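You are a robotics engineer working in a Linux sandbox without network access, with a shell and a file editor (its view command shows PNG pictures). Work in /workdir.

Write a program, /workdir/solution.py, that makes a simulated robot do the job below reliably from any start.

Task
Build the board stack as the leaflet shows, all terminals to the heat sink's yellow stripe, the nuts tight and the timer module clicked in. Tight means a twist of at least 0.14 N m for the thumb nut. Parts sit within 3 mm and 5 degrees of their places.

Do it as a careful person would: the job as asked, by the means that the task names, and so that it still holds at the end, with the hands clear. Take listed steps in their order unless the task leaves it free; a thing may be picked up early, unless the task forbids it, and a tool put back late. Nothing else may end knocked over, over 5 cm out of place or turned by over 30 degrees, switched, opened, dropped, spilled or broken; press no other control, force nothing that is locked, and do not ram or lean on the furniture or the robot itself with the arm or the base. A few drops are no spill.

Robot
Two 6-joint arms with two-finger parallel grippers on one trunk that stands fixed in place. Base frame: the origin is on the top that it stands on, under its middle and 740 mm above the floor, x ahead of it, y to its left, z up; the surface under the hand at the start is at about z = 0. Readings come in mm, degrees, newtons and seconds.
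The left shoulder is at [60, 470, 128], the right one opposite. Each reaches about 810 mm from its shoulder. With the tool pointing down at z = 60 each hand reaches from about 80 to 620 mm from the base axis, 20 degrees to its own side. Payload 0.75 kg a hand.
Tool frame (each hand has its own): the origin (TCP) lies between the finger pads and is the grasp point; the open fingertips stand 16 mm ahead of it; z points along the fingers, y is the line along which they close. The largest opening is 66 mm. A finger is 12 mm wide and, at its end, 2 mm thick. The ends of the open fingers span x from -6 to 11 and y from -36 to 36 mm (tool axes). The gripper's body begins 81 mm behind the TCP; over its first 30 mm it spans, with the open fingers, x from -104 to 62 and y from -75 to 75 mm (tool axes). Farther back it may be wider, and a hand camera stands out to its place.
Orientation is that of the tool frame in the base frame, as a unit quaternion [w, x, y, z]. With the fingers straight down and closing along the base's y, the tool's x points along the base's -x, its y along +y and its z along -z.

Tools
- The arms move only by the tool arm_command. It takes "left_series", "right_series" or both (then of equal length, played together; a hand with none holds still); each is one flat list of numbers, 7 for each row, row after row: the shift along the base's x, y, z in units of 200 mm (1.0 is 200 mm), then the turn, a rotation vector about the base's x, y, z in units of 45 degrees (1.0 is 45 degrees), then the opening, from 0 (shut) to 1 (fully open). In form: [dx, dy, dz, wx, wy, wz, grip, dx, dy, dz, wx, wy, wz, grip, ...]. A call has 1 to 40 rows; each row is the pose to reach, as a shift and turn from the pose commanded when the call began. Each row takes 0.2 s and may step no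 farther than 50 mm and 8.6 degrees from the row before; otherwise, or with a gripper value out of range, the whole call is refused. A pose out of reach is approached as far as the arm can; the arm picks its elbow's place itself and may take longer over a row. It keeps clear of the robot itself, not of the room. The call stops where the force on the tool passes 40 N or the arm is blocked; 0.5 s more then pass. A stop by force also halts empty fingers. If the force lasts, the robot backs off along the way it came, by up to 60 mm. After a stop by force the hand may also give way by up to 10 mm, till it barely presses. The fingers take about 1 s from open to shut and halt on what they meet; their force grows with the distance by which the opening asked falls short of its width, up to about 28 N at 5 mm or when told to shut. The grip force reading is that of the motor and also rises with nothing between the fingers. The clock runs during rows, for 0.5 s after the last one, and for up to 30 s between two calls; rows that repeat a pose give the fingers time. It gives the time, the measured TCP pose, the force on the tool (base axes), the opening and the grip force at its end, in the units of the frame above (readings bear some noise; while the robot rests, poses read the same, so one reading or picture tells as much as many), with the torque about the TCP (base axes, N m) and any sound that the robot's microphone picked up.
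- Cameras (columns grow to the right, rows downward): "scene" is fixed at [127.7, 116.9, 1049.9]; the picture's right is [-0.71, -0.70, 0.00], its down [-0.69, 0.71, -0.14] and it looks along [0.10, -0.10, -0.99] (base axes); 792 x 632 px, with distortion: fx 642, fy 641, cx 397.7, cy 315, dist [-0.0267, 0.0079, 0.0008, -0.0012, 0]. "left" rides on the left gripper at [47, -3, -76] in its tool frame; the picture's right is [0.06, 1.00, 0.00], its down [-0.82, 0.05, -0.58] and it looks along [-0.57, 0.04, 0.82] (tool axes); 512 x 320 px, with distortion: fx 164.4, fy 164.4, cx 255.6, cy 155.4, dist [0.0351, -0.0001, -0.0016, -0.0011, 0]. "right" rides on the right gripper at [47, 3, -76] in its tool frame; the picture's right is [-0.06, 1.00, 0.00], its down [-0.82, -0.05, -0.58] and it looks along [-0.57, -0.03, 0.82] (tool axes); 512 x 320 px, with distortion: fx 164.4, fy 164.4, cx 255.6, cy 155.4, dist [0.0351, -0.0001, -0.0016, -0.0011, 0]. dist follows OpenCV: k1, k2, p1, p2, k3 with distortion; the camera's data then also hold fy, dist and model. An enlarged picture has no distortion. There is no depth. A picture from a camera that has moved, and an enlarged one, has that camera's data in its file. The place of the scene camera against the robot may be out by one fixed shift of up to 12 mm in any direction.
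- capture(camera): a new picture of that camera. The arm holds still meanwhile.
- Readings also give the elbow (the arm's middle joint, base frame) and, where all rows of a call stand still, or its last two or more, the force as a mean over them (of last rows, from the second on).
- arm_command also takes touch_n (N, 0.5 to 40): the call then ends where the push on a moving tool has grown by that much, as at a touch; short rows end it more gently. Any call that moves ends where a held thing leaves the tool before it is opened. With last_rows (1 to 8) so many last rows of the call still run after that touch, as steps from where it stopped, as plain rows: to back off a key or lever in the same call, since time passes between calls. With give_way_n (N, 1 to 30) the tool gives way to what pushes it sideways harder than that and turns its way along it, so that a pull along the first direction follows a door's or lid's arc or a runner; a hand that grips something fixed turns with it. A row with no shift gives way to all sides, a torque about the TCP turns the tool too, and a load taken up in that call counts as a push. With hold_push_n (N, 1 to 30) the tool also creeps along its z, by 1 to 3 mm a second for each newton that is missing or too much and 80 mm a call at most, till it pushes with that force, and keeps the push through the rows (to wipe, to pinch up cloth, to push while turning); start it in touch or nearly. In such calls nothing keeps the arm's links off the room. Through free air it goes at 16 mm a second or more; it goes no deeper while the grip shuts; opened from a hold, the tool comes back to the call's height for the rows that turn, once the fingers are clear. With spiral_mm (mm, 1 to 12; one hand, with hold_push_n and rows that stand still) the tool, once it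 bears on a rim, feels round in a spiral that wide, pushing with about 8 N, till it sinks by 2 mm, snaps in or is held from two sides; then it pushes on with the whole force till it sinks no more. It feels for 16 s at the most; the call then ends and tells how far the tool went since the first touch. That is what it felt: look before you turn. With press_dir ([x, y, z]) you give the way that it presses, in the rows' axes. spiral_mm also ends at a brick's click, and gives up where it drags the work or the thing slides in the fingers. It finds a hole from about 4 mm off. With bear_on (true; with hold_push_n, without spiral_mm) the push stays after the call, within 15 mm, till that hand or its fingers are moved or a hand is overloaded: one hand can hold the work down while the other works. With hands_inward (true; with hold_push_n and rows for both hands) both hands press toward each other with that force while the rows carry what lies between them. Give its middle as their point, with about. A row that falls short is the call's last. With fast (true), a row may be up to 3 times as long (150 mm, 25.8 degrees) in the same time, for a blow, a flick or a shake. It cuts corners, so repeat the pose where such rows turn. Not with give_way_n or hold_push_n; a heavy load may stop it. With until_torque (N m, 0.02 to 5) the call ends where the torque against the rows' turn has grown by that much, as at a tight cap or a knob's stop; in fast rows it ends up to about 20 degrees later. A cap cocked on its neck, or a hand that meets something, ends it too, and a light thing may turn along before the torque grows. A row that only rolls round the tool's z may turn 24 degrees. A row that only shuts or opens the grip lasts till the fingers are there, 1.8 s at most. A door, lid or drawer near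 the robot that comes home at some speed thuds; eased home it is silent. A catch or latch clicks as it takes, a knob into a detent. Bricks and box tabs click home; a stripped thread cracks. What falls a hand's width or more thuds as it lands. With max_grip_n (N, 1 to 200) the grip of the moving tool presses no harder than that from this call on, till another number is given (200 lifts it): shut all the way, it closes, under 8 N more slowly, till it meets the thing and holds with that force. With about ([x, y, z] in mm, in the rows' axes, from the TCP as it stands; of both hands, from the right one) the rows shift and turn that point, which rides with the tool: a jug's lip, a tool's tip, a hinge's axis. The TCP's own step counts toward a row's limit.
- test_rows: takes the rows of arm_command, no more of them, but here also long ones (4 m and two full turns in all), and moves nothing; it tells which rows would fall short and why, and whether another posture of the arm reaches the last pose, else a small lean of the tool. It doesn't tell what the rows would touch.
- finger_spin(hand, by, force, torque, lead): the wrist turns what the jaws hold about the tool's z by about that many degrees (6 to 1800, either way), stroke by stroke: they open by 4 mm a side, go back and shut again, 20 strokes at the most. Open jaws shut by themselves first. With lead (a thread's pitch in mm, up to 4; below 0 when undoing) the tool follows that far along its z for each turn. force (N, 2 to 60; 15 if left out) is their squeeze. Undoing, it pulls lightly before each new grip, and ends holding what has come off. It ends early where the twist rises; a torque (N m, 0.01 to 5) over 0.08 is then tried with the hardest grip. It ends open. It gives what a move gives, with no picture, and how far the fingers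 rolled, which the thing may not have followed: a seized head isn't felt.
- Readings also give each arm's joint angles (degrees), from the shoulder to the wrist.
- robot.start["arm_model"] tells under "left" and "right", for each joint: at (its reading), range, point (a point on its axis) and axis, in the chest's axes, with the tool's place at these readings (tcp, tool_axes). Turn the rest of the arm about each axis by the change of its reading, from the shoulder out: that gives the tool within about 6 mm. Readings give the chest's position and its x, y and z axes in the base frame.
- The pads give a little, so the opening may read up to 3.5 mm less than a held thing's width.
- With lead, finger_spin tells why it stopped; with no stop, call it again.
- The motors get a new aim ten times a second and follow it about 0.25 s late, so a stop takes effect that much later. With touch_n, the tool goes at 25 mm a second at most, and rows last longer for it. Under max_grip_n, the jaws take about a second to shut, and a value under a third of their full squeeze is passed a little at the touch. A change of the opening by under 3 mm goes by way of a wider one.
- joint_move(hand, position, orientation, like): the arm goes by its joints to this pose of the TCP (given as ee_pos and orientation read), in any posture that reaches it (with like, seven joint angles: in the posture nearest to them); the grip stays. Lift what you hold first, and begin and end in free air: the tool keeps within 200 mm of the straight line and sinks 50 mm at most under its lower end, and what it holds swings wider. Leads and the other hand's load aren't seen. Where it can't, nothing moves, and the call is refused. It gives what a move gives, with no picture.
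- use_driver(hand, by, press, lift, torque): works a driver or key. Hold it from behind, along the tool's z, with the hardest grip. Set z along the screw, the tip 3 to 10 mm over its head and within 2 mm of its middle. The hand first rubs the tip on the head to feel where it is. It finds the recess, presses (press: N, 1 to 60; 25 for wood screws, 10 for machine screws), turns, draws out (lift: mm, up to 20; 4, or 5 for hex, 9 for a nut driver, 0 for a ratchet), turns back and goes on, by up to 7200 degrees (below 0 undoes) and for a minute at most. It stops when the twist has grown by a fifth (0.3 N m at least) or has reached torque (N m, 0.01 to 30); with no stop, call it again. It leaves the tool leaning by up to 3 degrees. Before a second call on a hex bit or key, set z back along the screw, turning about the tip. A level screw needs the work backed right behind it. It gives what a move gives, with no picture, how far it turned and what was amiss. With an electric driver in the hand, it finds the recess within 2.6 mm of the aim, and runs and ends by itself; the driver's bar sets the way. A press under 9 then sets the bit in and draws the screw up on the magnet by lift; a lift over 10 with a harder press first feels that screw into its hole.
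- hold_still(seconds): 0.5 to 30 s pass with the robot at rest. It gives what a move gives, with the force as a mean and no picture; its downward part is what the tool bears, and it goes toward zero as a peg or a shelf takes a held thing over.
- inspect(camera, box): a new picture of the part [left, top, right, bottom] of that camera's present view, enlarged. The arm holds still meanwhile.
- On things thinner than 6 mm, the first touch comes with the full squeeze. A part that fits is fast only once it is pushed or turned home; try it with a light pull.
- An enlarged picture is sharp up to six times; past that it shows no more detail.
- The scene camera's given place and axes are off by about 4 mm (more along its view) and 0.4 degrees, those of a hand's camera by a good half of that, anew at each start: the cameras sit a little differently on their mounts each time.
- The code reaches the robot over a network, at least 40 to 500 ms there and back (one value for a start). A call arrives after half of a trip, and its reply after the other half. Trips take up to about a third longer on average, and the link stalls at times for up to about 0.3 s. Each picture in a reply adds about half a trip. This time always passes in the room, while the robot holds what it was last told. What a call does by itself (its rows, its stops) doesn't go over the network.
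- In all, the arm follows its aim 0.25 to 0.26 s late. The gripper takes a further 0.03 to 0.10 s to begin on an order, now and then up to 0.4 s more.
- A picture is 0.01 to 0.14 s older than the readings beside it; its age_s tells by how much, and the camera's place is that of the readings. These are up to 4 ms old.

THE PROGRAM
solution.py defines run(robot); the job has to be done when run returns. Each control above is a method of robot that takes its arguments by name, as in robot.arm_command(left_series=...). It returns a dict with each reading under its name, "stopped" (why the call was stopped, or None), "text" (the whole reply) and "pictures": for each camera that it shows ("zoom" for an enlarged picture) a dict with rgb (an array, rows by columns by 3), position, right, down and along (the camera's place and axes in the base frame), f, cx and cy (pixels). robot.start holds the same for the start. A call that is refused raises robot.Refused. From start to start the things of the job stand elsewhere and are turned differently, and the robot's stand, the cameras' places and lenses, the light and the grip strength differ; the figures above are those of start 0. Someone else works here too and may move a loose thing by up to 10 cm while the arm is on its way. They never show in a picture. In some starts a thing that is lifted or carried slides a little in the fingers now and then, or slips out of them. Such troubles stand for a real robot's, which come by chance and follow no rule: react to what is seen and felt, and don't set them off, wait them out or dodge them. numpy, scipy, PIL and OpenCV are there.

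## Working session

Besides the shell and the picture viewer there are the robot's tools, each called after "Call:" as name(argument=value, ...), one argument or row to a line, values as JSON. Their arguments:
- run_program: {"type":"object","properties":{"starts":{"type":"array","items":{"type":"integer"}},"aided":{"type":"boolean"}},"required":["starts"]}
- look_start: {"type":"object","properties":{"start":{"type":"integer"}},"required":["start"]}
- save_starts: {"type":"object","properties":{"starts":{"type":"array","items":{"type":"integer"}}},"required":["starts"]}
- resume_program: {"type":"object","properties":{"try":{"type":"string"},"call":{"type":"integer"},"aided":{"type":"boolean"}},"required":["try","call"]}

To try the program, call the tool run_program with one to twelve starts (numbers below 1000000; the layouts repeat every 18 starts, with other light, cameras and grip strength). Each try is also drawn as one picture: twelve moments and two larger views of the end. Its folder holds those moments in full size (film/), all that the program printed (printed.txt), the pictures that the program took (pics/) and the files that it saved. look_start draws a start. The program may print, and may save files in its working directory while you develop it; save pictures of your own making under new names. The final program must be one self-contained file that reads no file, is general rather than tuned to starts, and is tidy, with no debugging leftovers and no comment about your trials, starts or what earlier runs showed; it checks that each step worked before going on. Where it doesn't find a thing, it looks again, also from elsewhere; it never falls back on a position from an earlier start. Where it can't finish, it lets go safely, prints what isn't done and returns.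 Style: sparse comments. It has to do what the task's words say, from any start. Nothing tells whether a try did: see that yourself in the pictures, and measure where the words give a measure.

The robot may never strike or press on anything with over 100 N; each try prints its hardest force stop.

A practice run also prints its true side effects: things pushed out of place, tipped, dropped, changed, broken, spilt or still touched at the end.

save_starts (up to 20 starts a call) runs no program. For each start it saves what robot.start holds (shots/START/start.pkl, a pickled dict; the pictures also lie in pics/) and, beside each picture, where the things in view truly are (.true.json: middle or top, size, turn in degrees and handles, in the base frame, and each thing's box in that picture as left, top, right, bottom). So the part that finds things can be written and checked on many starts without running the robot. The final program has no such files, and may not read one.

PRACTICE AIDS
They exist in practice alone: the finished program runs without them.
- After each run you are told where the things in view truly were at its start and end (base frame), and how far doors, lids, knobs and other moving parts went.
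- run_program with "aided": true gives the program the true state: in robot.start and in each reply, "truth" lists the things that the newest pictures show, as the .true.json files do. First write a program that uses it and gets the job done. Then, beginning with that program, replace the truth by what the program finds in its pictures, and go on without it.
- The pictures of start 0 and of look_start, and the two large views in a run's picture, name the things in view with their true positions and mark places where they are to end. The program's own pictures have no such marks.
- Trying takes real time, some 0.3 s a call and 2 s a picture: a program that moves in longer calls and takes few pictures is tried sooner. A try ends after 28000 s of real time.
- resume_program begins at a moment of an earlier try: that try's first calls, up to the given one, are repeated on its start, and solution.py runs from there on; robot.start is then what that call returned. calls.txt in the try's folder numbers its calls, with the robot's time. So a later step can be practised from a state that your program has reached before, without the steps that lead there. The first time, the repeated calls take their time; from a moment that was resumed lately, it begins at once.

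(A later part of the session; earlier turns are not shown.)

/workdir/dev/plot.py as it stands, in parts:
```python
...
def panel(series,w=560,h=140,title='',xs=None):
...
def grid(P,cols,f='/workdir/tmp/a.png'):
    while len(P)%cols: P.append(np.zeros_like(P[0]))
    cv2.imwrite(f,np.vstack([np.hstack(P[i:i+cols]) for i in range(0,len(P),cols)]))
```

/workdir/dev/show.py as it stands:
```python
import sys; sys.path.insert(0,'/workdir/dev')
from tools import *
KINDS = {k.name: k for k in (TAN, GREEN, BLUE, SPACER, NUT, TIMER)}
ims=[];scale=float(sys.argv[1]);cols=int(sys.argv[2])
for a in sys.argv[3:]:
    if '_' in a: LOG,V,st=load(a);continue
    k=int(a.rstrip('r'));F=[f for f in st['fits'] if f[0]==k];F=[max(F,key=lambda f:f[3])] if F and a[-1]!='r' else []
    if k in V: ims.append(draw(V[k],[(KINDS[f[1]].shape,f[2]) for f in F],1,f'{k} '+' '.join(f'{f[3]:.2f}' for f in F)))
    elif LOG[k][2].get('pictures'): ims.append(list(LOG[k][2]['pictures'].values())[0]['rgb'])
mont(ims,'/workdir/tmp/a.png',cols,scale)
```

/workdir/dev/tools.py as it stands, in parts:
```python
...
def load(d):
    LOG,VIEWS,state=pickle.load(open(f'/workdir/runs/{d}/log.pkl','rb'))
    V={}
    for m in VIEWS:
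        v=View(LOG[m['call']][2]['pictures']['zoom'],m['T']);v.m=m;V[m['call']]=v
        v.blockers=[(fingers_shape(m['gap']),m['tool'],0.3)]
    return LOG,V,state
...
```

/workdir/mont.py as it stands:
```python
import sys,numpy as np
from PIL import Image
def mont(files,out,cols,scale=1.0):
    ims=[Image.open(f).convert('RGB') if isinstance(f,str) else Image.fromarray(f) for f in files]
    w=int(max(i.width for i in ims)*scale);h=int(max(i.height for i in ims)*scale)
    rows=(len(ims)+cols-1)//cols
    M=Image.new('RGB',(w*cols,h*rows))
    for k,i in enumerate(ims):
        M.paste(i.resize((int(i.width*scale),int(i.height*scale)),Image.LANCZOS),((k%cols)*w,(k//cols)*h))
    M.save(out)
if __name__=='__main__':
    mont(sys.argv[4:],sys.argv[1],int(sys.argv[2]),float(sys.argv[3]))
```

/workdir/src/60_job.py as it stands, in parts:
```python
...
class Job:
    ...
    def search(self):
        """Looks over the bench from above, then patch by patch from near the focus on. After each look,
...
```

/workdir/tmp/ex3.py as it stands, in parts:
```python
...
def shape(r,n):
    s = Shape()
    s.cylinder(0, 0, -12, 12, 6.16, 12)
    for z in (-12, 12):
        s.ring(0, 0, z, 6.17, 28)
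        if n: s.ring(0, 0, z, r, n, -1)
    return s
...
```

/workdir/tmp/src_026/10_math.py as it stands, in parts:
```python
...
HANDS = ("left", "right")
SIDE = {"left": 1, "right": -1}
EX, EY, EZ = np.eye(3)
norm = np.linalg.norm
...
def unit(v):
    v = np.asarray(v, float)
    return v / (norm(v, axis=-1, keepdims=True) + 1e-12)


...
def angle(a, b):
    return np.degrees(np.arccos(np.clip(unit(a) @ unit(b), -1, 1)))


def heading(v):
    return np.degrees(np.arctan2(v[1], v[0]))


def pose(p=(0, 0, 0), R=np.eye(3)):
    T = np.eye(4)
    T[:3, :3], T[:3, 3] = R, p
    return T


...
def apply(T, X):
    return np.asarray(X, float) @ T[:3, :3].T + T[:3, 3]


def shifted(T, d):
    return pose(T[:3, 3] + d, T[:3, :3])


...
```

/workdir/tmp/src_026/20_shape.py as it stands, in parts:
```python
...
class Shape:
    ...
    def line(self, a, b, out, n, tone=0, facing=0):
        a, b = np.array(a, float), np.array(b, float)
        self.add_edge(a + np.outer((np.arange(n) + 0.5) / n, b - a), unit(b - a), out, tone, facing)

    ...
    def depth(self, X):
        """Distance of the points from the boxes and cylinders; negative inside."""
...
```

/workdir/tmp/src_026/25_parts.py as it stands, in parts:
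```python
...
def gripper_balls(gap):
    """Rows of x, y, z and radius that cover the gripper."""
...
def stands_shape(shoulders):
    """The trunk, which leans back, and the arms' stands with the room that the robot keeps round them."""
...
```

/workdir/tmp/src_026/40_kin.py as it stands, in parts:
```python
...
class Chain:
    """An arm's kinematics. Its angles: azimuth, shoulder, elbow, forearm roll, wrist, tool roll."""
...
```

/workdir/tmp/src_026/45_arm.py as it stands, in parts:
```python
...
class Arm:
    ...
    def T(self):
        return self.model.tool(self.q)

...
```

View /workdir/tmp/a.png

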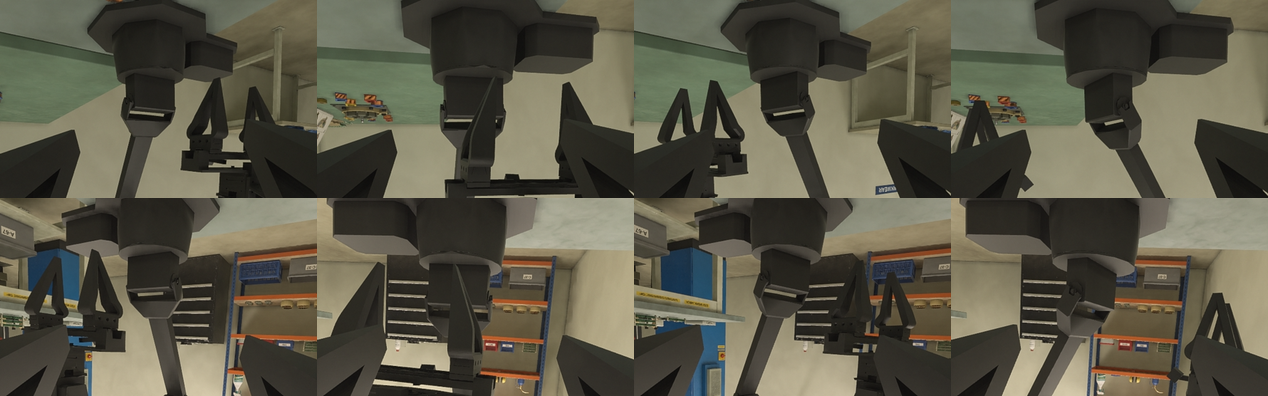

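```bash
cd /workdir; python3 dev/show.py 1 2 026_start31 137r 164r 192r 149r; python3 - <<'E'
import cv2
a=cv2.imread('/workdir/tmp/a.png'); import pickle,numpy as np
LOG,_,_=pickle.load(open('/workdir/runs/026_start31/log.pkl','rb'))
s=[r for n,k,r in LOG if n=='capture'][0]['pictures']['scene']['rgb']
c=cv2.resize(np.asarray(s)[400:632,0:350,::-1],None,fx=2.9,fy=2.0,interpolation=cv2.INTER_CUBIC)
o=np.zeros((c.shape[0],a.shape[1],3),np.uint8);o[:,:c.shape[1]]=c
cv2.imwrite('/workdir/tmp/a.png',np.vstack([a,o]))
E
```

```text
(no output)
```

View /workdir/tmp/a.png

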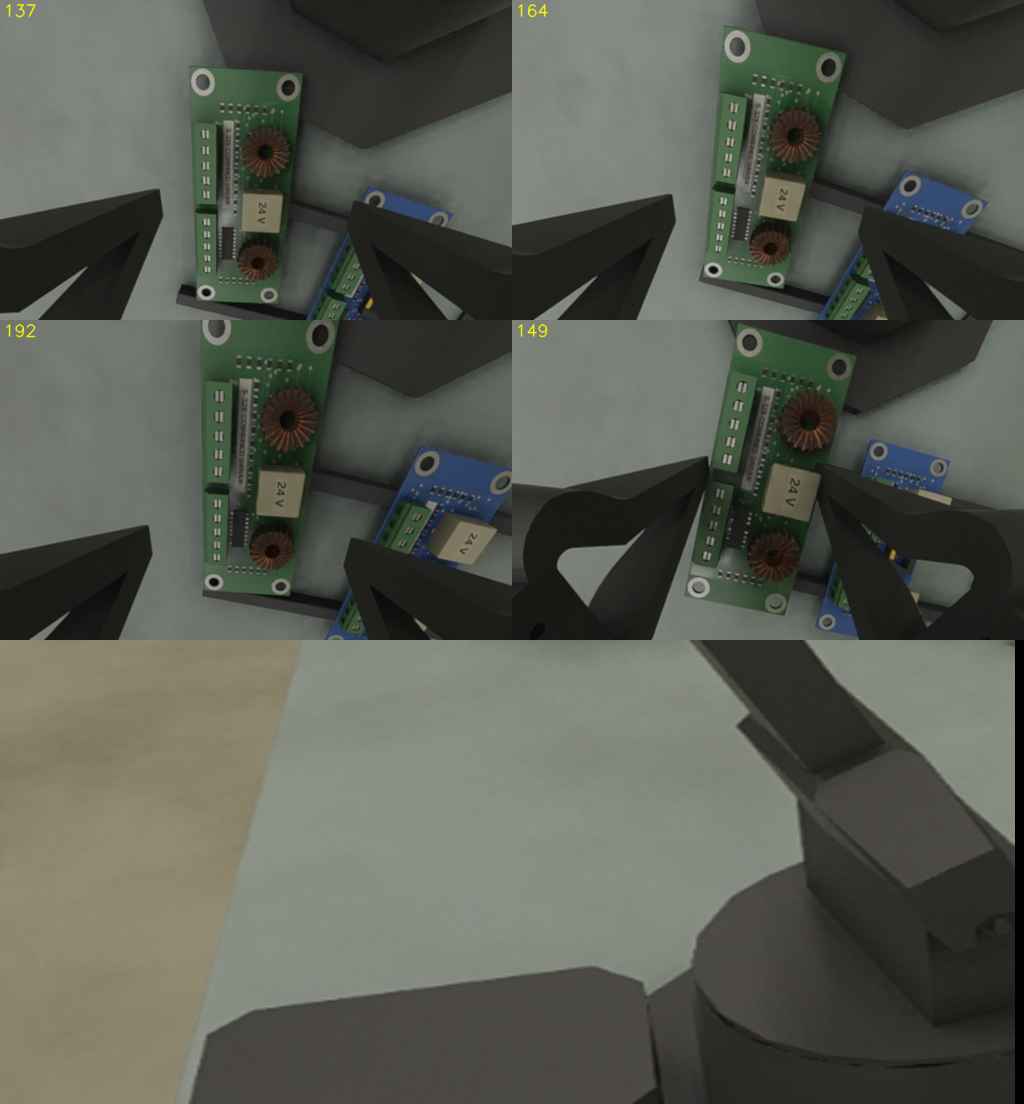

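```bash
cd /workdir; cat src/20_shape.py | sed -n 1,98p; cat > tmp/pr.py <<'E'
import sys,re; sys.path.insert(0,'dev')
from tools import *
out,pics,start=pickle.load(open('runs/027_start17/probe.pkl','rb'))
ch={h:Chain(start,h) for h in HANDS}
ST=stands_shape([c.shoulder for c in ch.values()]); B=gripper_balls(34)
D=[]
for hand,trunk,Ts,r in out:
    m=re.search(r"\(row (\d+): the arm would meet the robot's body; short by ([\d.]+) mm and ([\d.]+)",r)
    if not m: continue
    k=int(m[1])-1
    if k<5: print('early',hand,trunk,k,Ts[k][:3,3]); continue
    d=unit(Ts[4][:3,3]-Ts[-1][:3,3]); T=shifted(Ts[k],d*min(float(m[2]),12))
    X=apply(T,B[:,:3]); g=ST.depth(X)-B[:,3]; i=g.argmin()
    c=np.zeros(3) if trunk else ch[hand].shoulder
    D.append(dict(hand=hand,trunk=trunk,T=T,g=g[i],ball=B[i],X=X[i]-c*(1,1,0),r=norm((T[:3,3]-c)[:2]),az=heading(d),lean=angle(T[:3,2],-EZ),roll=(heading(T[:3,0])-heading(d)+180)%360-180,z=T[2,3]))
pickle.dump(D,open('tmp/probe.pkl','wb'))
import matplotlib
E
python3 tmp/pr.py 2>&1 | tail -5; cat dev/plot.py
```

```text
# ---------------------------------------------------------------- shapes

class Shape:
    """Boxes, upright cylinders and flat marks. Edges are sampled with an outward direction
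    and a tone: 1 where the inside is brighter, -1 where darker, 0 where unknown. An edge
    with a facing counts only when it is seen from that side. Edges are sharp within slack."""

    def __init__(self, slack=0.3):
        self.slack = slack
        self.boxes, self.cylinders, self.wedges, self.sides, self.edges = [], [], [], [], []

    def add_edge(self, X, along, out, tone=0, facing=0):
        self.edges.append(np.c_[X, 0 * X + along, 0 * X + out, np.full(len(X), tone), 0 * X + facing])

    def line(self, a, b, out, n, tone=0, facing=0):
        a, b = np.array(a, float), np.array(b, float)
        self.add_edge(a + np.outer((np.arange(n) + 0.5) / n, b - a), unit(b - a), out, tone, facing)

    def rect(self, x, y, z, lx, ly, nx, ny, tone=0, far_only=False):
        centre, u, v = np.array([x, y, z]), EX * lx / 2, EY * ly / 2
        for side, span, n in ((v, u, nx), (-v, u, nx), (u, v, ny), (-u, v, ny)):
            self.line(centre + side - span, centre + side + span, unit(side), n, tone, -side * far_only)

    def ring(self, x, y, z, r, n, tone=0, facing=0):
        a = (np.arange(n) + 0.5) * 2 * np.pi / n
        out = np.c_[np.cos(a), np.sin(a), 0 * a]
        self.add_edge(out * r + (x, y, z), np.cross(EZ, out), out, tone, facing)

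    def box(self, x, y, z0, z1, lx, ly, n=0):
        self.boxes.append(((x - lx / 2, y - ly / 2, z0), (x + lx / 2, y + ly / 2, z1)))
        for sx, sy in itertools.product((-1, 1), repeat=2) if n else ():
            corner = x + sx * lx / 2, y + sy * ly / 2
            self.line((*corner, z0), (*corner, z1), (sx, sy, 0), n)

    def cylinder(self, x, y, z0, z1, r, n=0):
        self.cylinders.append((x, y, z0, z1, r))
        self.sides += [(x, y, z0 + (z1 - z0) * (i + 0.5) / n, r) for i in range(n)]

    def include(self, other, at):
        x, y, z = at
        self.boxes += [tuple(np.add(b, at)) for b in other.boxes]
        self.cylinders += [tuple(np.add(c, (x, y, z, z, 0))) for c in other.cylinders]
        self.sides += [tuple(np.add(s, (x, y, z, 0))) for s in other.sides]
        self.edges += [e + np.r_[at, np.zeros(10)] for e in other.edges]

    def samples(self, eye):
        """Rows of point, tangent, outward direction, tone and facing, as seen from eye."""
        rows = list(self.edges)
        if self.sides:
            S = np.array(self.sides)
            d = (eye - S[:, :3]) * (1, 1, 0)
            c = np.minimum(S[:, 3] / (norm(d, axis=1) + 1e-9), 1)[:, None]
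            for s in (-1, 1):
                out = unit(d) * c + s * np.cross(EZ, unit(d)) * np.sqrt(1 - c * c)
                rows.append(np.c_[S[:, :3] + out * S[:, 3:], np.tile(EZ, (len(S), 1)), out, np.zeros((len(S), 4))])
        return np.vstack(rows)

    def hides(self, X, eye, grow=-0.15):
        """Which of the points the solids hide from eye."""
        D = eye - X
        X, D = X.T.copy()[:, None], np.where(np.abs(D) < 1e-6, 1e-6, D).T.copy()[:, None]
        hidden = np.zeros(X.shape[2], bool)
        if self.boxes:
            low, high = np.array(self.boxes).transpose(1, 2, 0)[..., None]
            a, b = (low - grow - X) / D, (high + grow - X) / D
            hidden |= crosses(np.minimum(a, b).max(0), np.maximum(a, b).min(0)).any(0)
        if self.cylinders:
            x, y, z0, z1, r = np.array(self.cylinders).T[..., None]
            x, y = X[0] - x, X[1] - y
            dd, pd = D[0] ** 2 + D[1] ** 2, x * D[0] + y * D[1]
            root = np.sqrt(np.maximum(pd * pd - dd * (x * x + y * y - (r + grow) ** 2), 0))
            a, b = (z0 - grow - X[2]) / D[2], (z1 + grow - X[2]) / D[2]
            hidden |= crosses(np.maximum((-pd - root) / dd, np.minimum(a, b)),
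                              np.minimum((-pd + root) / dd, np.maximum(a, b))).any(0)
        for planes in self.wedges:
            rate = planes[:, :3] @ D[:, 0] + 1e-9
            t = (grow - planes[:, 3:] - planes[:, :3] @ X[:, 0]) / rate
            hidden |= crosses(np.where(rate < 0, t, 0).max(0), np.where(rate > 0, t, 1).min(0))
        return hidden

    def depth(self, X):
        """Distance of the points from the boxes and cylinders; negative inside."""
        X = np.asarray(X, float).T.copy()[:, None]
        outside = []
        if self.boxes:
            low, high = np.array(self.boxes).transpose(1, 2, 0)[..., None]
            outside.append(np.maximum(low - X, X - high))
        if self.cylinders:
            x, y, z0, z1, r = np.array(self.cylinders).T[..., None]
            outside.append(np.array([np.hypot(X[0] - x, X[1] - y) - r, np.maximum(z0 - X[2], X[2] - z1)]))
        depths = [(norm(np.maximum(d, 0), axis=0) + np.minimum(d.max(0), 0)).min(0) for d in outside]
        return np.min([np.full(X.shape[2], 1e6), *depths], 0)


def crosses(enter, leave):
    return np.maximum(enter, 0) < np.minimum(leave, 1)


early right False 3 [  38.76 -140.88  230.  ]
Traceback (most recent call last):
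  File "/workdir/tmp/pr.py", line 17, in <module>
    import matplotlib
ModuleNotFoundError: No module named 'matplotlib'
import numpy as np, cv2
COL=[(200,60,0),(0,120,255),(0,160,0),(0,0,220),(160,0,160),(90,90,90)]
def panel(series,w=560,h=140,title='',xs=None):
    im=np.full((h,w,3),255,np.uint8)
    lo=min(np.min(s) for s in series);hi=max(np.max(s) for s in series)+1e-9
    for k,s in enumerate(series):
        x=np.arange(len(s)) if xs is None else np.asarray(xs)
        P=np.c_[45+(x-x.min())/(np.ptp(x)+1e-9)*(w-50),h-6-(np.asarray(s)-lo)/(hi-lo)*(h-12)].astype(np.int32)
        if xs is None: cv2.polylines(im,[P],False,COL[k%6],1,cv2.LINE_AA)
        for p in P: cv2.circle(im,tuple(int(v) for v in p),1 if xs is None else 2,COL[k%6],-1)
    if lo<0<hi:
        y=int(h-6+lo/(hi-lo)*(h-12)); cv2.line(im,(45,y),(w,y),(200,200,200))
    for t,y in((f'{hi:.2f}',12),(f'{lo:.2f}',h-4),(title,h//2)): cv2.putText(im,t,(0,y),0,0.38,(0,0,0))
    cv2.rectangle(im,(0,0),(w-1,h-1),(150,150,150)); return im
def grid(P,cols,f='/workdir/tmp/a.png'):
    while len(P)%cols: P.append(np.zeros_like(P[0]))
    cv2.imwrite(f,np.vstack([np.hstack(P[i:i+cols]) for i in range(0,len(P),cols)]))
```

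```bash
cd /workdir; cat > tmp/pr2.py <<'E'
import sys,re; sys.path.insert(0,'dev')
from tools import *
D=pickle.load(open('tmp/probe.pkl','rb'))
P=[]
for trunk in (False,True):
  for z in (20,50,85,150,220):
    S=[d for d in D if d['trunk']==trunk and d['z']==z and d['lean']<1]
    if S: P.append(panel([np.array([d['r'] for d in S])],400,170,f'{int(trunk)} z{z}',[d['roll'] for d in S]))
  S=[d for d in D if d['trunk']==trunk]
  P.append(panel([np.array([d['g'] for d in S])],400,170,'g',[d['roll'] for d in S]))
for h in HANDS:
  S=[d for d in D if not d['trunk'] and d['hand']==h and d['z']==20 and d['lean']<1]
  P.append(panel([np.array([d['r'] for d in S])],400,170,h+' az',[d['az'] for d in S]))
grid(P,3)
E
python3 tmp/pr2.py
```

```text
(no output)
```

View /workdir/tmp/a.png

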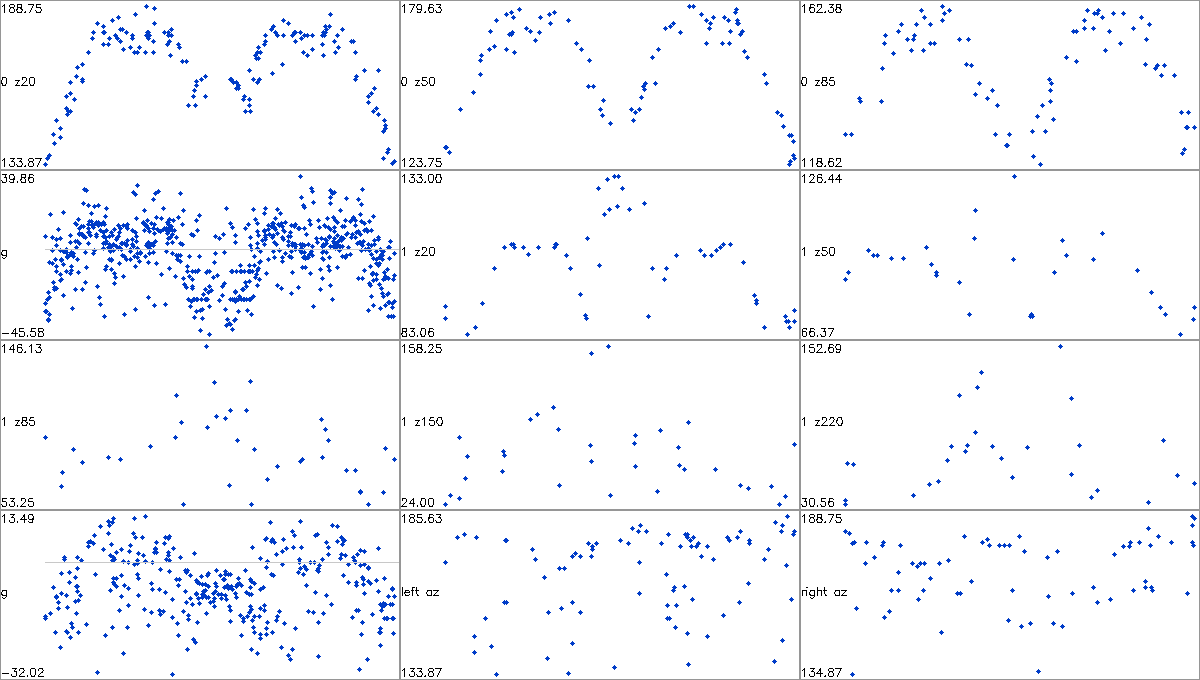

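```bash
cd /workdir; cat > tmp/pr3.py <<'E'
import sys,re; sys.path.insert(0,'dev')
from tools import *
from scipy.optimize import least_squares
D=pickle.load(open('tmp/probe.pkl','rb'))
S=[d for d in D if not d['trunk']]
for gap in (34,66):
  B=gripper_balls(gap)
  def res(p,S=S,which=False):
    z0,z1,r=p;out=[]
    for d in S:
        c=np.array([60,470*SIDE[d['hand']],0]);X=apply(d['T'],B[:,:3])-c
        g=np.hypot(norm(X[:,:2],axis=1),X[:,2]-np.clip(X[:,2],z0,z1))-r-B[:,3]
        out.append((g.min(),*B[g.argmin()],X[g.argmin(),2]) if which else g.min())
    return np.array(out)
  f=least_squares(res,[40,105,100],loss='soft_l1',f_scale=3);print(gap,f.x,np.percentile(f.fun,[0,2,10,50,90,98,100]))
W=res(f.x,S,True)
P=[panel([f.fun],400,200,k,[d[k] for d in S]) for k in ('roll','az','lean','z')]+[panel([f.fun],400,200,'ballz',W[:,3]),panel([f.fun],400,200,'height',W[:,5])]
S2=[d for d in D if d['trunk']]
P+=[panel([np.array([d['g'] for d in S2])],400,200,'trunk h',[d['X'][2] for d in S2]),panel([np.array([d['g'] for d in S2])],400,200,'trunk az',[d['az'] for d in S2])]
grid(P,3)
E
python3 tmp/pr3.py
```

```text
34 [-108.58   13.99  135.81] [-33.54 -27.32 -16.11   0.37  11.55  15.75  62.53]
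66 [-98.11  24.07 124.4 ] [-29.21 -22.27 -11.32   0.08   7.87  11.35  51.07]
```

View /workdir/tmp/a.png

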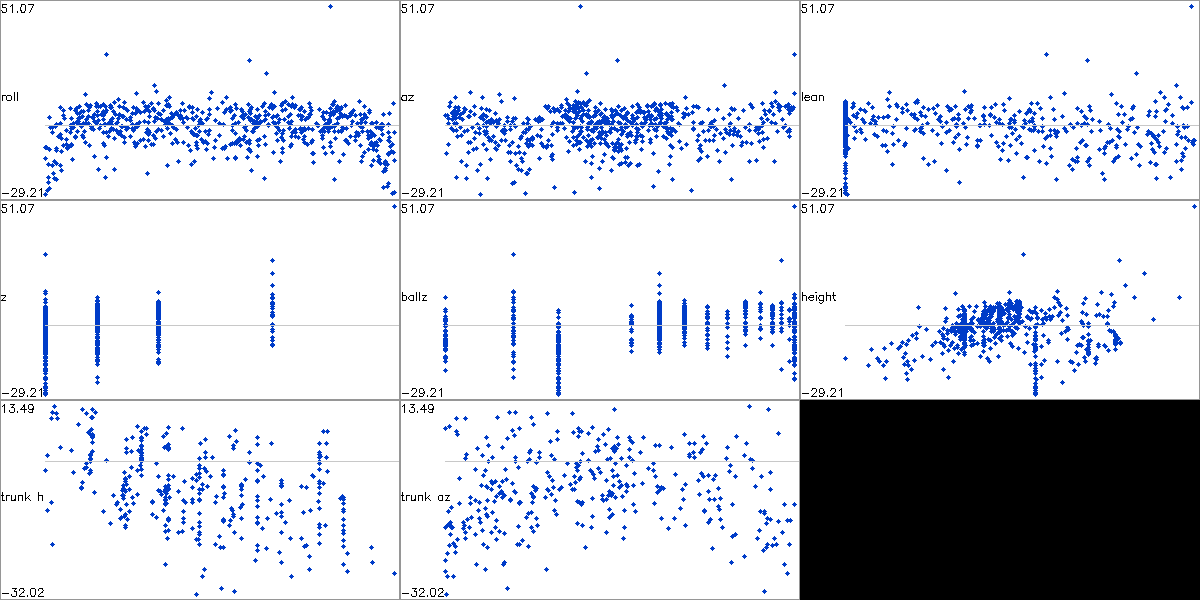

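```bash
cd /workdir; cat > tmp/pr3.py <<'E'
import sys,re; sys.path.insert(0,'dev')
from tools import *
from scipy.optimize import least_squares
D=pickle.load(open('tmp/probe.pkl','rb'))
S=[d for d in D if not d['trunk']]
B=gripper_balls(66)[2:]
X=np.array([apply(d['T'],B[:,:3])-[60,470*SIDE[d['hand']],0] for d in S]);R=norm(X[...,:2],axis=2);Z=X[...,2]
im=np.full((560,560,3),255,np.uint8)
for r,z in zip(R,Z):
    for a,b,c in zip(r,z,B[:,3]): cv2.circle(im,(int(a*2),int(540-b*2)),int(c*2),(0,0,0),1)
for v in range(0,280,20):
    cv2.line(im,(v*2,0),(v*2,560),(200,200,255));cv2.line(im,(0,540-2*v),(560,540-2*v),(200,200,255));cv2.putText(im,str(v),(0,540-2*v),0,.4,(255,0,0));cv2.putText(im,str(v),(2*v,555),0,.35,(255,0,0))
im2=np.full((560,560,3),255,np.uint8)
for x,d in zip(X,S):
    for p,c in zip(x,B[:,3]):
        if 10<p[2]<80: cv2.circle(im2,(int(280+p[0]*2),int(280-p[1]*2)),int(c*2),(0,0,0),1)
cv2.circle(im2,(280,280),200,(0,0,255));cv2.circle(im2,(280,280),240,(0,0,255))
cv2.imwrite('tmp/a.png',np.hstack([im,im2]))
E
python3 tmp/pr3.py
```

```text
(no output)
```

View /workdir/tmp/a.png

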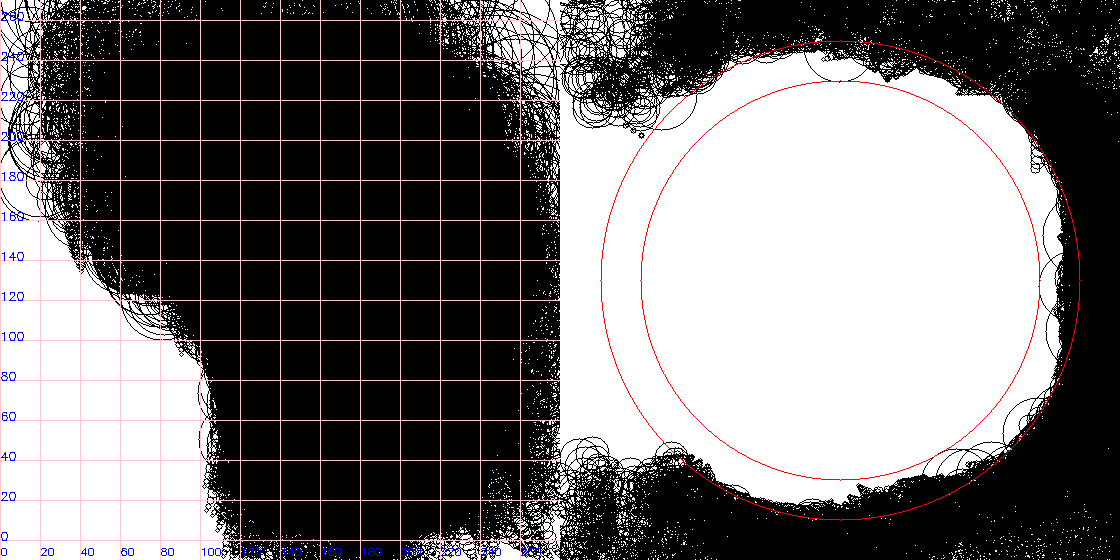

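```bash
cd /workdir; cat > tmp/pr4.py <<'E'
import sys,re; sys.path.insert(0,'dev')
from tools import *
from scipy.optimize import least_squares
D=pickle.load(open('tmp/probe.pkl','rb'))
S=[d for d in D if not d['trunk']]
T=np.array([shifted(d['T'],-np.array([60,470*SIDE[d['hand']],0])) for d in S])
def clear(T,p,gap=66):
    B=gripper_balls(gap)[2:]
    X=np.einsum('nij,kj->nki',T[:,:3,:3],B[:,:3])+T[:,None,:3,3]
    a,h,r,extra=p
    g=np.sqrt(np.maximum(np.abs(X[...,0])-a,0)**2+np.maximum(np.abs(X[...,1])-a,0)**2+np.maximum(X[...,2]-h,0)**2)-r-B[:,3]-extra*(B[:,2]>-60)
    return g.min(1)
for gap in (34,50,66):
    f=least_squares(lambda p:clear(T,p,gap),[30,40,80,0],loss='soft_l1',f_scale=3);print(gap,f.x,np.percentile(f.fun,[0,2,10,50,90,98,100]))
for run in ('026_start23','026_start22','026_start31'):
    LOG,_,_=pickle.load(open(f'runs/{run}/log.pkl','rb'))
    for i,(n,k,r) in enumerate(LOG):
        if n!='arm_command': continue
        h='left' if 'left_series' in k else 'right'
        w,x,y,z=r[h+'_orientation'];P=pose(np.array(r[h+'_ee_pos'])-[60,470*SIDE[h],0],Rotation.from_quat([x,y,z,w]).as_matrix())
        g=round(r[h+'_finger_gap']);c=clear(P[None],f.x,66)[0]
        if 'body' in r['text'] or c<14: print(run,i,'BODY'*('body' in r['text']),g,round(c,1),round(clear(P[None],f.x,g)[0],1),P[:3,3])
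r=[]
for fn in glob.glob('shots/*/pics/*scene.true.json')+glob.glob('shots/*/*scene.true.json'):
    import json
    j=json.load(open(fn));j=j if isinstance(j,list) else j.get('things',j)
    for t in j:
        if t['name'] in ('spacer','thumb nut','timer module'): c=t['centre'];r.append((round(np.hypot(c[0]-60,abs(c[1])-470)),round(np.hypot(*c[:2]))))
print(sorted(a for a,b in r)[:12],sorted(b for a,b in r)[:12],len(r))
E
python3 tmp/pr4.py
```

```text
34 [26.68 54.28 84.46  8.71] [-23.98 -17.36 -10.47   0.14   8.72  14.6   55.96]
50 [21.81 50.56 86.05 10.4 ] [-22.02 -13.8   -8.14   0.11   6.84  16.05  51.53]
66 [20.78 51.84 84.57  8.74] [-19.05 -12.52  -6.58   0.17   5.13  17.9   47.53]
026_start23 89  66 2.1 2.1 [ 90.9 118.4  84.3]
026_start23 91  28 -7.1 -0.5 [ 87.8 114.7  54.3]
026_start23 92  28 -7.4 -0.8 [ 88.3 114.9  52.5]
026_start23 94 BODY 28 -9.9 -3.9 [ 90.2 114.3  34.1]
026_start23 95 BODY 28 -10.2 -4.2 [ 90.1 114.   34. ]
026_start23 97  40 -10.9 -7.0 [ 89.9 113.4  33.6]
026_start23 98  40 -8.0 -3.3 [ 86.9 110.9  71.1]
026_start23 145  66 11.9 11.9 [  21.3 -186.    33.8]
026_start23 146  49 11.4 19.8 [  21.9 -185.5   33.3]
026_start23 230  65 2.3 2.5 [ 97.9 114.7  81.8]
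026_start23 232 BODY 28 -0.5 7.6 [ 97.  113.4  74.7]
026_start23 234  40 -1.5 3.9 [ 95.9 113.3  74.1]
026_start23 235  40 -1.8 3.8 [ 94.9 111.5  83.4]
026_start23 236  66 -2.4 -2.4 [ 82.  120.2  82.1]
026_start23 238 BODY 28 -6.2 4.8 [ 81.1 114.4  89.3]
026_start23 240  40 -6.8 0.6 [ 81.4 113.8  89.2]
026_start23 241  40 -5.4 1.8 [ 81.  111.5  99.9]
026_start23 317  66 1.9 1.9 [102.2 113.6  83.4]
026_start23 319 BODY 27 0.4 13.0 [100.6 114.6  79.4]
026_start23 321  40 -0.3 8.0 [100.  114.5  79. ]
026_start23 322  40 -1.7 7.0 [ 96.9 113.1  87.3]
026_start23 327 BODY 66 34.0 34.0 [140.8  90.1 133. ]
026_start23 333 BODY 66 0.0 0.0 [114.5 107.3  86.6]
026_start23 335  66 -1.0 -1.0 [113.8 106.8  85.8]
026_start23 336  66 -1.7 -1.7 [110.6 104.7  94.8]
026_start23 397 BODY 66 2.0 2.0 [119.2  97.7  96.2]
026_start23 399  66 1.0 1.0 [118.2  97.8  95.5]
026_start23 400  66 1.4 1.4 [114.   97.9 104.2]
026_start22 123  27 12.5 18.9 [138.1 100.6  54.1]
026_start22 124  27 12.1 18.6 [138.  101.9  52.4]
026_start22 126  27 5.0 12.1 [137.  102.7  27.3]
026_start22 127  11 4.8 15.6 [136.9 102.6  27.2]
026_start22 197  66 12.9 12.9 [152.1  57.1  85.4]
026_start22 199 BODY 28 0.9 11.5 [149.   53.   58.4]
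026_start22 201  40 0.9 8.0 [149.5  52.1  57.8]
026_start22 202  40 1.7 9.0 [147.3  51.7  67.2]
026_start22 229  28 7.4 12.1 [145.3  43.9  48.6]
026_start22 230  28 8.8 13.6 [147.3  43.8  47.3]
026_start22 232  28 5.1 9.8 [147.2  45.   25.2]
026_start22 233  28 5.9 10.6 [148.2  45.5  23.5]
026_start22 234  28 6.8 11.4 [149.  45.  25.]
026_start22 235  11 6.6 13.5 [148.9  45.4  25. ]
026_start22 489  41 7.3 10.3 [  5.7 144.6  52.1]
026_start22 490  41 7.7 10.6 [  5.8 144.9  49.7]
026_start22 492  41 7.3 10.3 [  5.3 144.8  26.7]
026_start22 493  20 6.9 12.6 [  5.1 144.4  26.3]
026_start22 494  20 7.4 14.3 [  5.4 144.5  70.9]
026_start31 141  66 6.8 6.8 [ -21.8 -161.6   37.4]
026_start31 142  49 6.6 10.3 [ -21.8 -161.5   37.1]
026_start31 168  64 8.5 8.9 [ -26.7 -159.7   36.2]
026_start31 169  64 9.0 9.3 [ -28.  -160.4   34.9]
026_start31 170  64 10.7 11.0 [ -27.9 -161.7   36.3]
026_start31 171  64 11.9 12.3 [ -27.4 -163.4   36.1]
026_start31 172  64 11.5 11.9 [ -26.4 -162.9   36. ]
026_start31 173  49 11.5 14.5 [ -26.5 -162.8   36.1]
026_start31 196  64 13.4 13.7 [ -27.9 -164.5   36.7]
026_start31 197  50 13.0 15.8 [ -27.8 -164.3   36.3]
026_start31 300  64 13.8 14.1 [ -31.5 -162.2   35. ]
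026_start31 550  66 13.6 13.6 [  8.5 143.1  68.2]
026_start31 552  34 0.3 0.7 [ 10.3 130.4  39.9]
026_start31 553  34 1.1 1.5 [  9.5 131.3  36.8]
026_start31 555  34 -1.2 -0.9 [  8.5 128.8  13.7]
026_start31 556  18 -1.7 -1.1 [  8.2 128.3  13.3]
026_start31 557  18 -1.1 -0.5 [  9.9 128.9  55.4]
[115, 136, 142, 142, 148, 154, 167, 169, 171, 172, 185, 190] [74, 82, 85, 94, 102, 108, 112, 115, 124, 126, 130, 131] 234
```

```bash
cd /workdir; python3 - <<'E'
import pickle,numpy as np
LOG,_,_=pickle.load(open('runs/026_start21/log.pkl','rb'))
for i in (0,3,4,5,6):
    n,k,r=LOG[i];print(i,n,{a:np.round(b,1) if a!='hand' else b for a,b in k.items() if 'series' not in a},r['left_ee_pos'],r['left_joint angles'])
print(LOG[3][2]['text'][:300])
print(LOG[0][2]['arm_model']['left']['range'])
LOG,_,_=pickle.load(open('runs/026_start31/log.pkl','rb'))
for i in (337,338,339,340):
    n,k,r=LOG[i];print(i,{a:b for a,b in k.items() if 'series' not in a},r['left_ee_pos'],r['left_ft_force'],r['stopped'],[ (a,b) for a,b in r.items() if not a.startswith(('left','right','chest','truth','text','pict'))])
E
```

```text
0 start {} [353.1, 28.9, 216.4] [56.4, 50.5, 0.0, 11.1, 0.0, 119.5, 56.3]
3 joint_move {'hand': 'left', 'position': array([332.7,  59.6, 238.4]), 'like': array([ 56.4,  32.5,   0. ,  46.1,   0. , 102.5,  56.3]), 'orientation': array([ 0.,  0.,  1., -0.])} [345.2, 40.8, 229.3] [56.4, 53.1, 0.0, 2.8, 0.0, 126.6, 56.2]Traceback (most recent call last):
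  File "<stdin>", line 4, in <module>
    return _wrapfunc(a, 'round', decimals=decimals, out=out)
    return _wrapit(obj, method, *args, **kwds)
    result = getattr(arr, method)(*args, **kwds)
numpy._core._exceptions._UFuncOutputCastingError: Cannot cast ufunc 'multiply' output from dtype('float64') to dtype('bool') with casting rule 'same_kind'
```

```bash
cd /workdir; python3 - <<'E'
import pickle,numpy as np
LOG,_,_=pickle.load(open('runs/026_start21/log.pkl','rb'))
for i in (0,3,4,5,6,7):
    n,k,r=LOG[i];print(i,n,{a:np.round(b,1) for a,b in k.items() if a in('like','position')},r['left_ee_pos'],r['left_joint angles'])
print(LOG[3][2]['text'][:200])
print(LOG[0][2]['arm_model']['left']['range'])
LOG,_,_=pickle.load(open('runs/026_start31/log.pkl','rb'))
for i in (337,338,339,340):
    n,k,r=LOG[i];print(i,{a:b for a,b in k.items() if 'series' not in a},r['left_ee_pos'],r['left_ft_force'],r['stopped'],[ (a,b) for a,b in r.items() if not a.startswith(('left','right','chest','truth','text','pict'))])
import glob
for f in sorted(glob.glob('shots/*/start.pkl')):
    s=pickle.load(open(f,'rb'));print(f.split('/')[1],s['left_joint angles'][3],s['right_joint angles'][3],end=' | ')
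E
```

```text
0 start {} [353.1, 28.9, 216.4] [56.4, 50.5, 0.0, 11.1, 0.0, 119.5, 56.3]
3 joint_move {'position': array([332.7,  59.6, 238.4]), 'like': array([ 56.4,  32.5,   0. ,  46.1,   0. , 102.5,  56.3])} [345.2, 40.8, 229.3] [56.4, 53.1, 0.0, 2.8, 0.0, 126.6, 56.2]
4 arm_command {} [231.7, -12.8, 239.4] [68.3, 52.3, 0.0, 2.2, 6.7, 127.0, 70.2]
5 hold_still {} [231.8, -12.9, 239.2] [68.3, 52.4, 0.0, 2.2, 6.7, 127.0, 70.2]
6 joint_move {'position': array([220.6,  18.5, 260.6]), 'like': array([ 68.3,  34.4,   0. ,  37.2,   6.7, 110. ,  70.2])} [221.6, 12.0, 243.9] [68.3, 31.1, 0.0, 41.7, 5.9, 109.2, 68.1]
7 arm_command {} [202.1, 63.9, 226.1] [68.1, 7.0, 0.0, 82.3, 5.7, 80.9, 65.4]
t: 4.4
left_ee_pos: [345.2, 40.8, 229.3]
left_orientation: [-0.012, 0.001, 1.0, 0.018]
left_ft_force: [8.0, -12.9, 10.2]
left_ft_torque: [-0.08, -0.11, 0.04]
left_finger_gap: 66.0
left_gripper_force: 
[[-175.0, 175.0], [-104.0, 70.0], [0.0, 0.0], [2.0, 178.0], [-175.0, 175.0], [-105.0, 126.0], [-175.0, 175.0]]
337 {'touch_n': 12} [253.8, -9.0, 112.2] [-1.2, 4.7, -3.6] stopped in row 3 (left hand): the force on the tool changed by as much as was asked; the commanded pose now lies on the row's line, as far along as the tool got [('stopped', "stopped in row 3 (left hand): the force on the tool changed by as much as was asked; the commanded pose now lies on the row's line, as far along as the tool got"), ('t', 604.8), ('stopped in row 3 (left hand)', "the force on the tool changed by as much as was asked; the commanded pose now lies on the row's line, as far along as the tool got")]
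338 {'hold_push_n': 6, 'spiral_mm': 2.5, 'press_dir': [0, 0, -1]} [255.6, -11.7, 83.6] [2.8, -5.0, 12.2] None [('stopped', None), ('t', 624.4), ('the left tool went since the first touch', [1.5, -1.4, -0.5])]
339 {} [254.9, -9.3, 80.6] [-0.2, -0.2, 2.0] None [('stopped', None), ('t', 625.6)]
340 {} [253.4, -3.5, 109.3] [-0.4, 0.0, -3.3] None [('stopped', None), ('t', 627.2)]
0 66.2 73.8 | 1 74.5 50.4 | 10 41.0 79.8 | 11 64.5 69.3 | 12 29.3 80.3 | 13 23.5 97.4 | 14 78.7 68.8 | 15 78.8 58.5 | 16 36.2 82.5 | 17 30.3 80.3 | 2 52.1 83.8 | 3 39.0 92.0 | 4 46.7 81.5 | 5 35.9 91.8 | 6 47.0 69.2 | 7 43.1 82.4 | 8 14.4 84.5 | 9 71.7 72.5 | 
```

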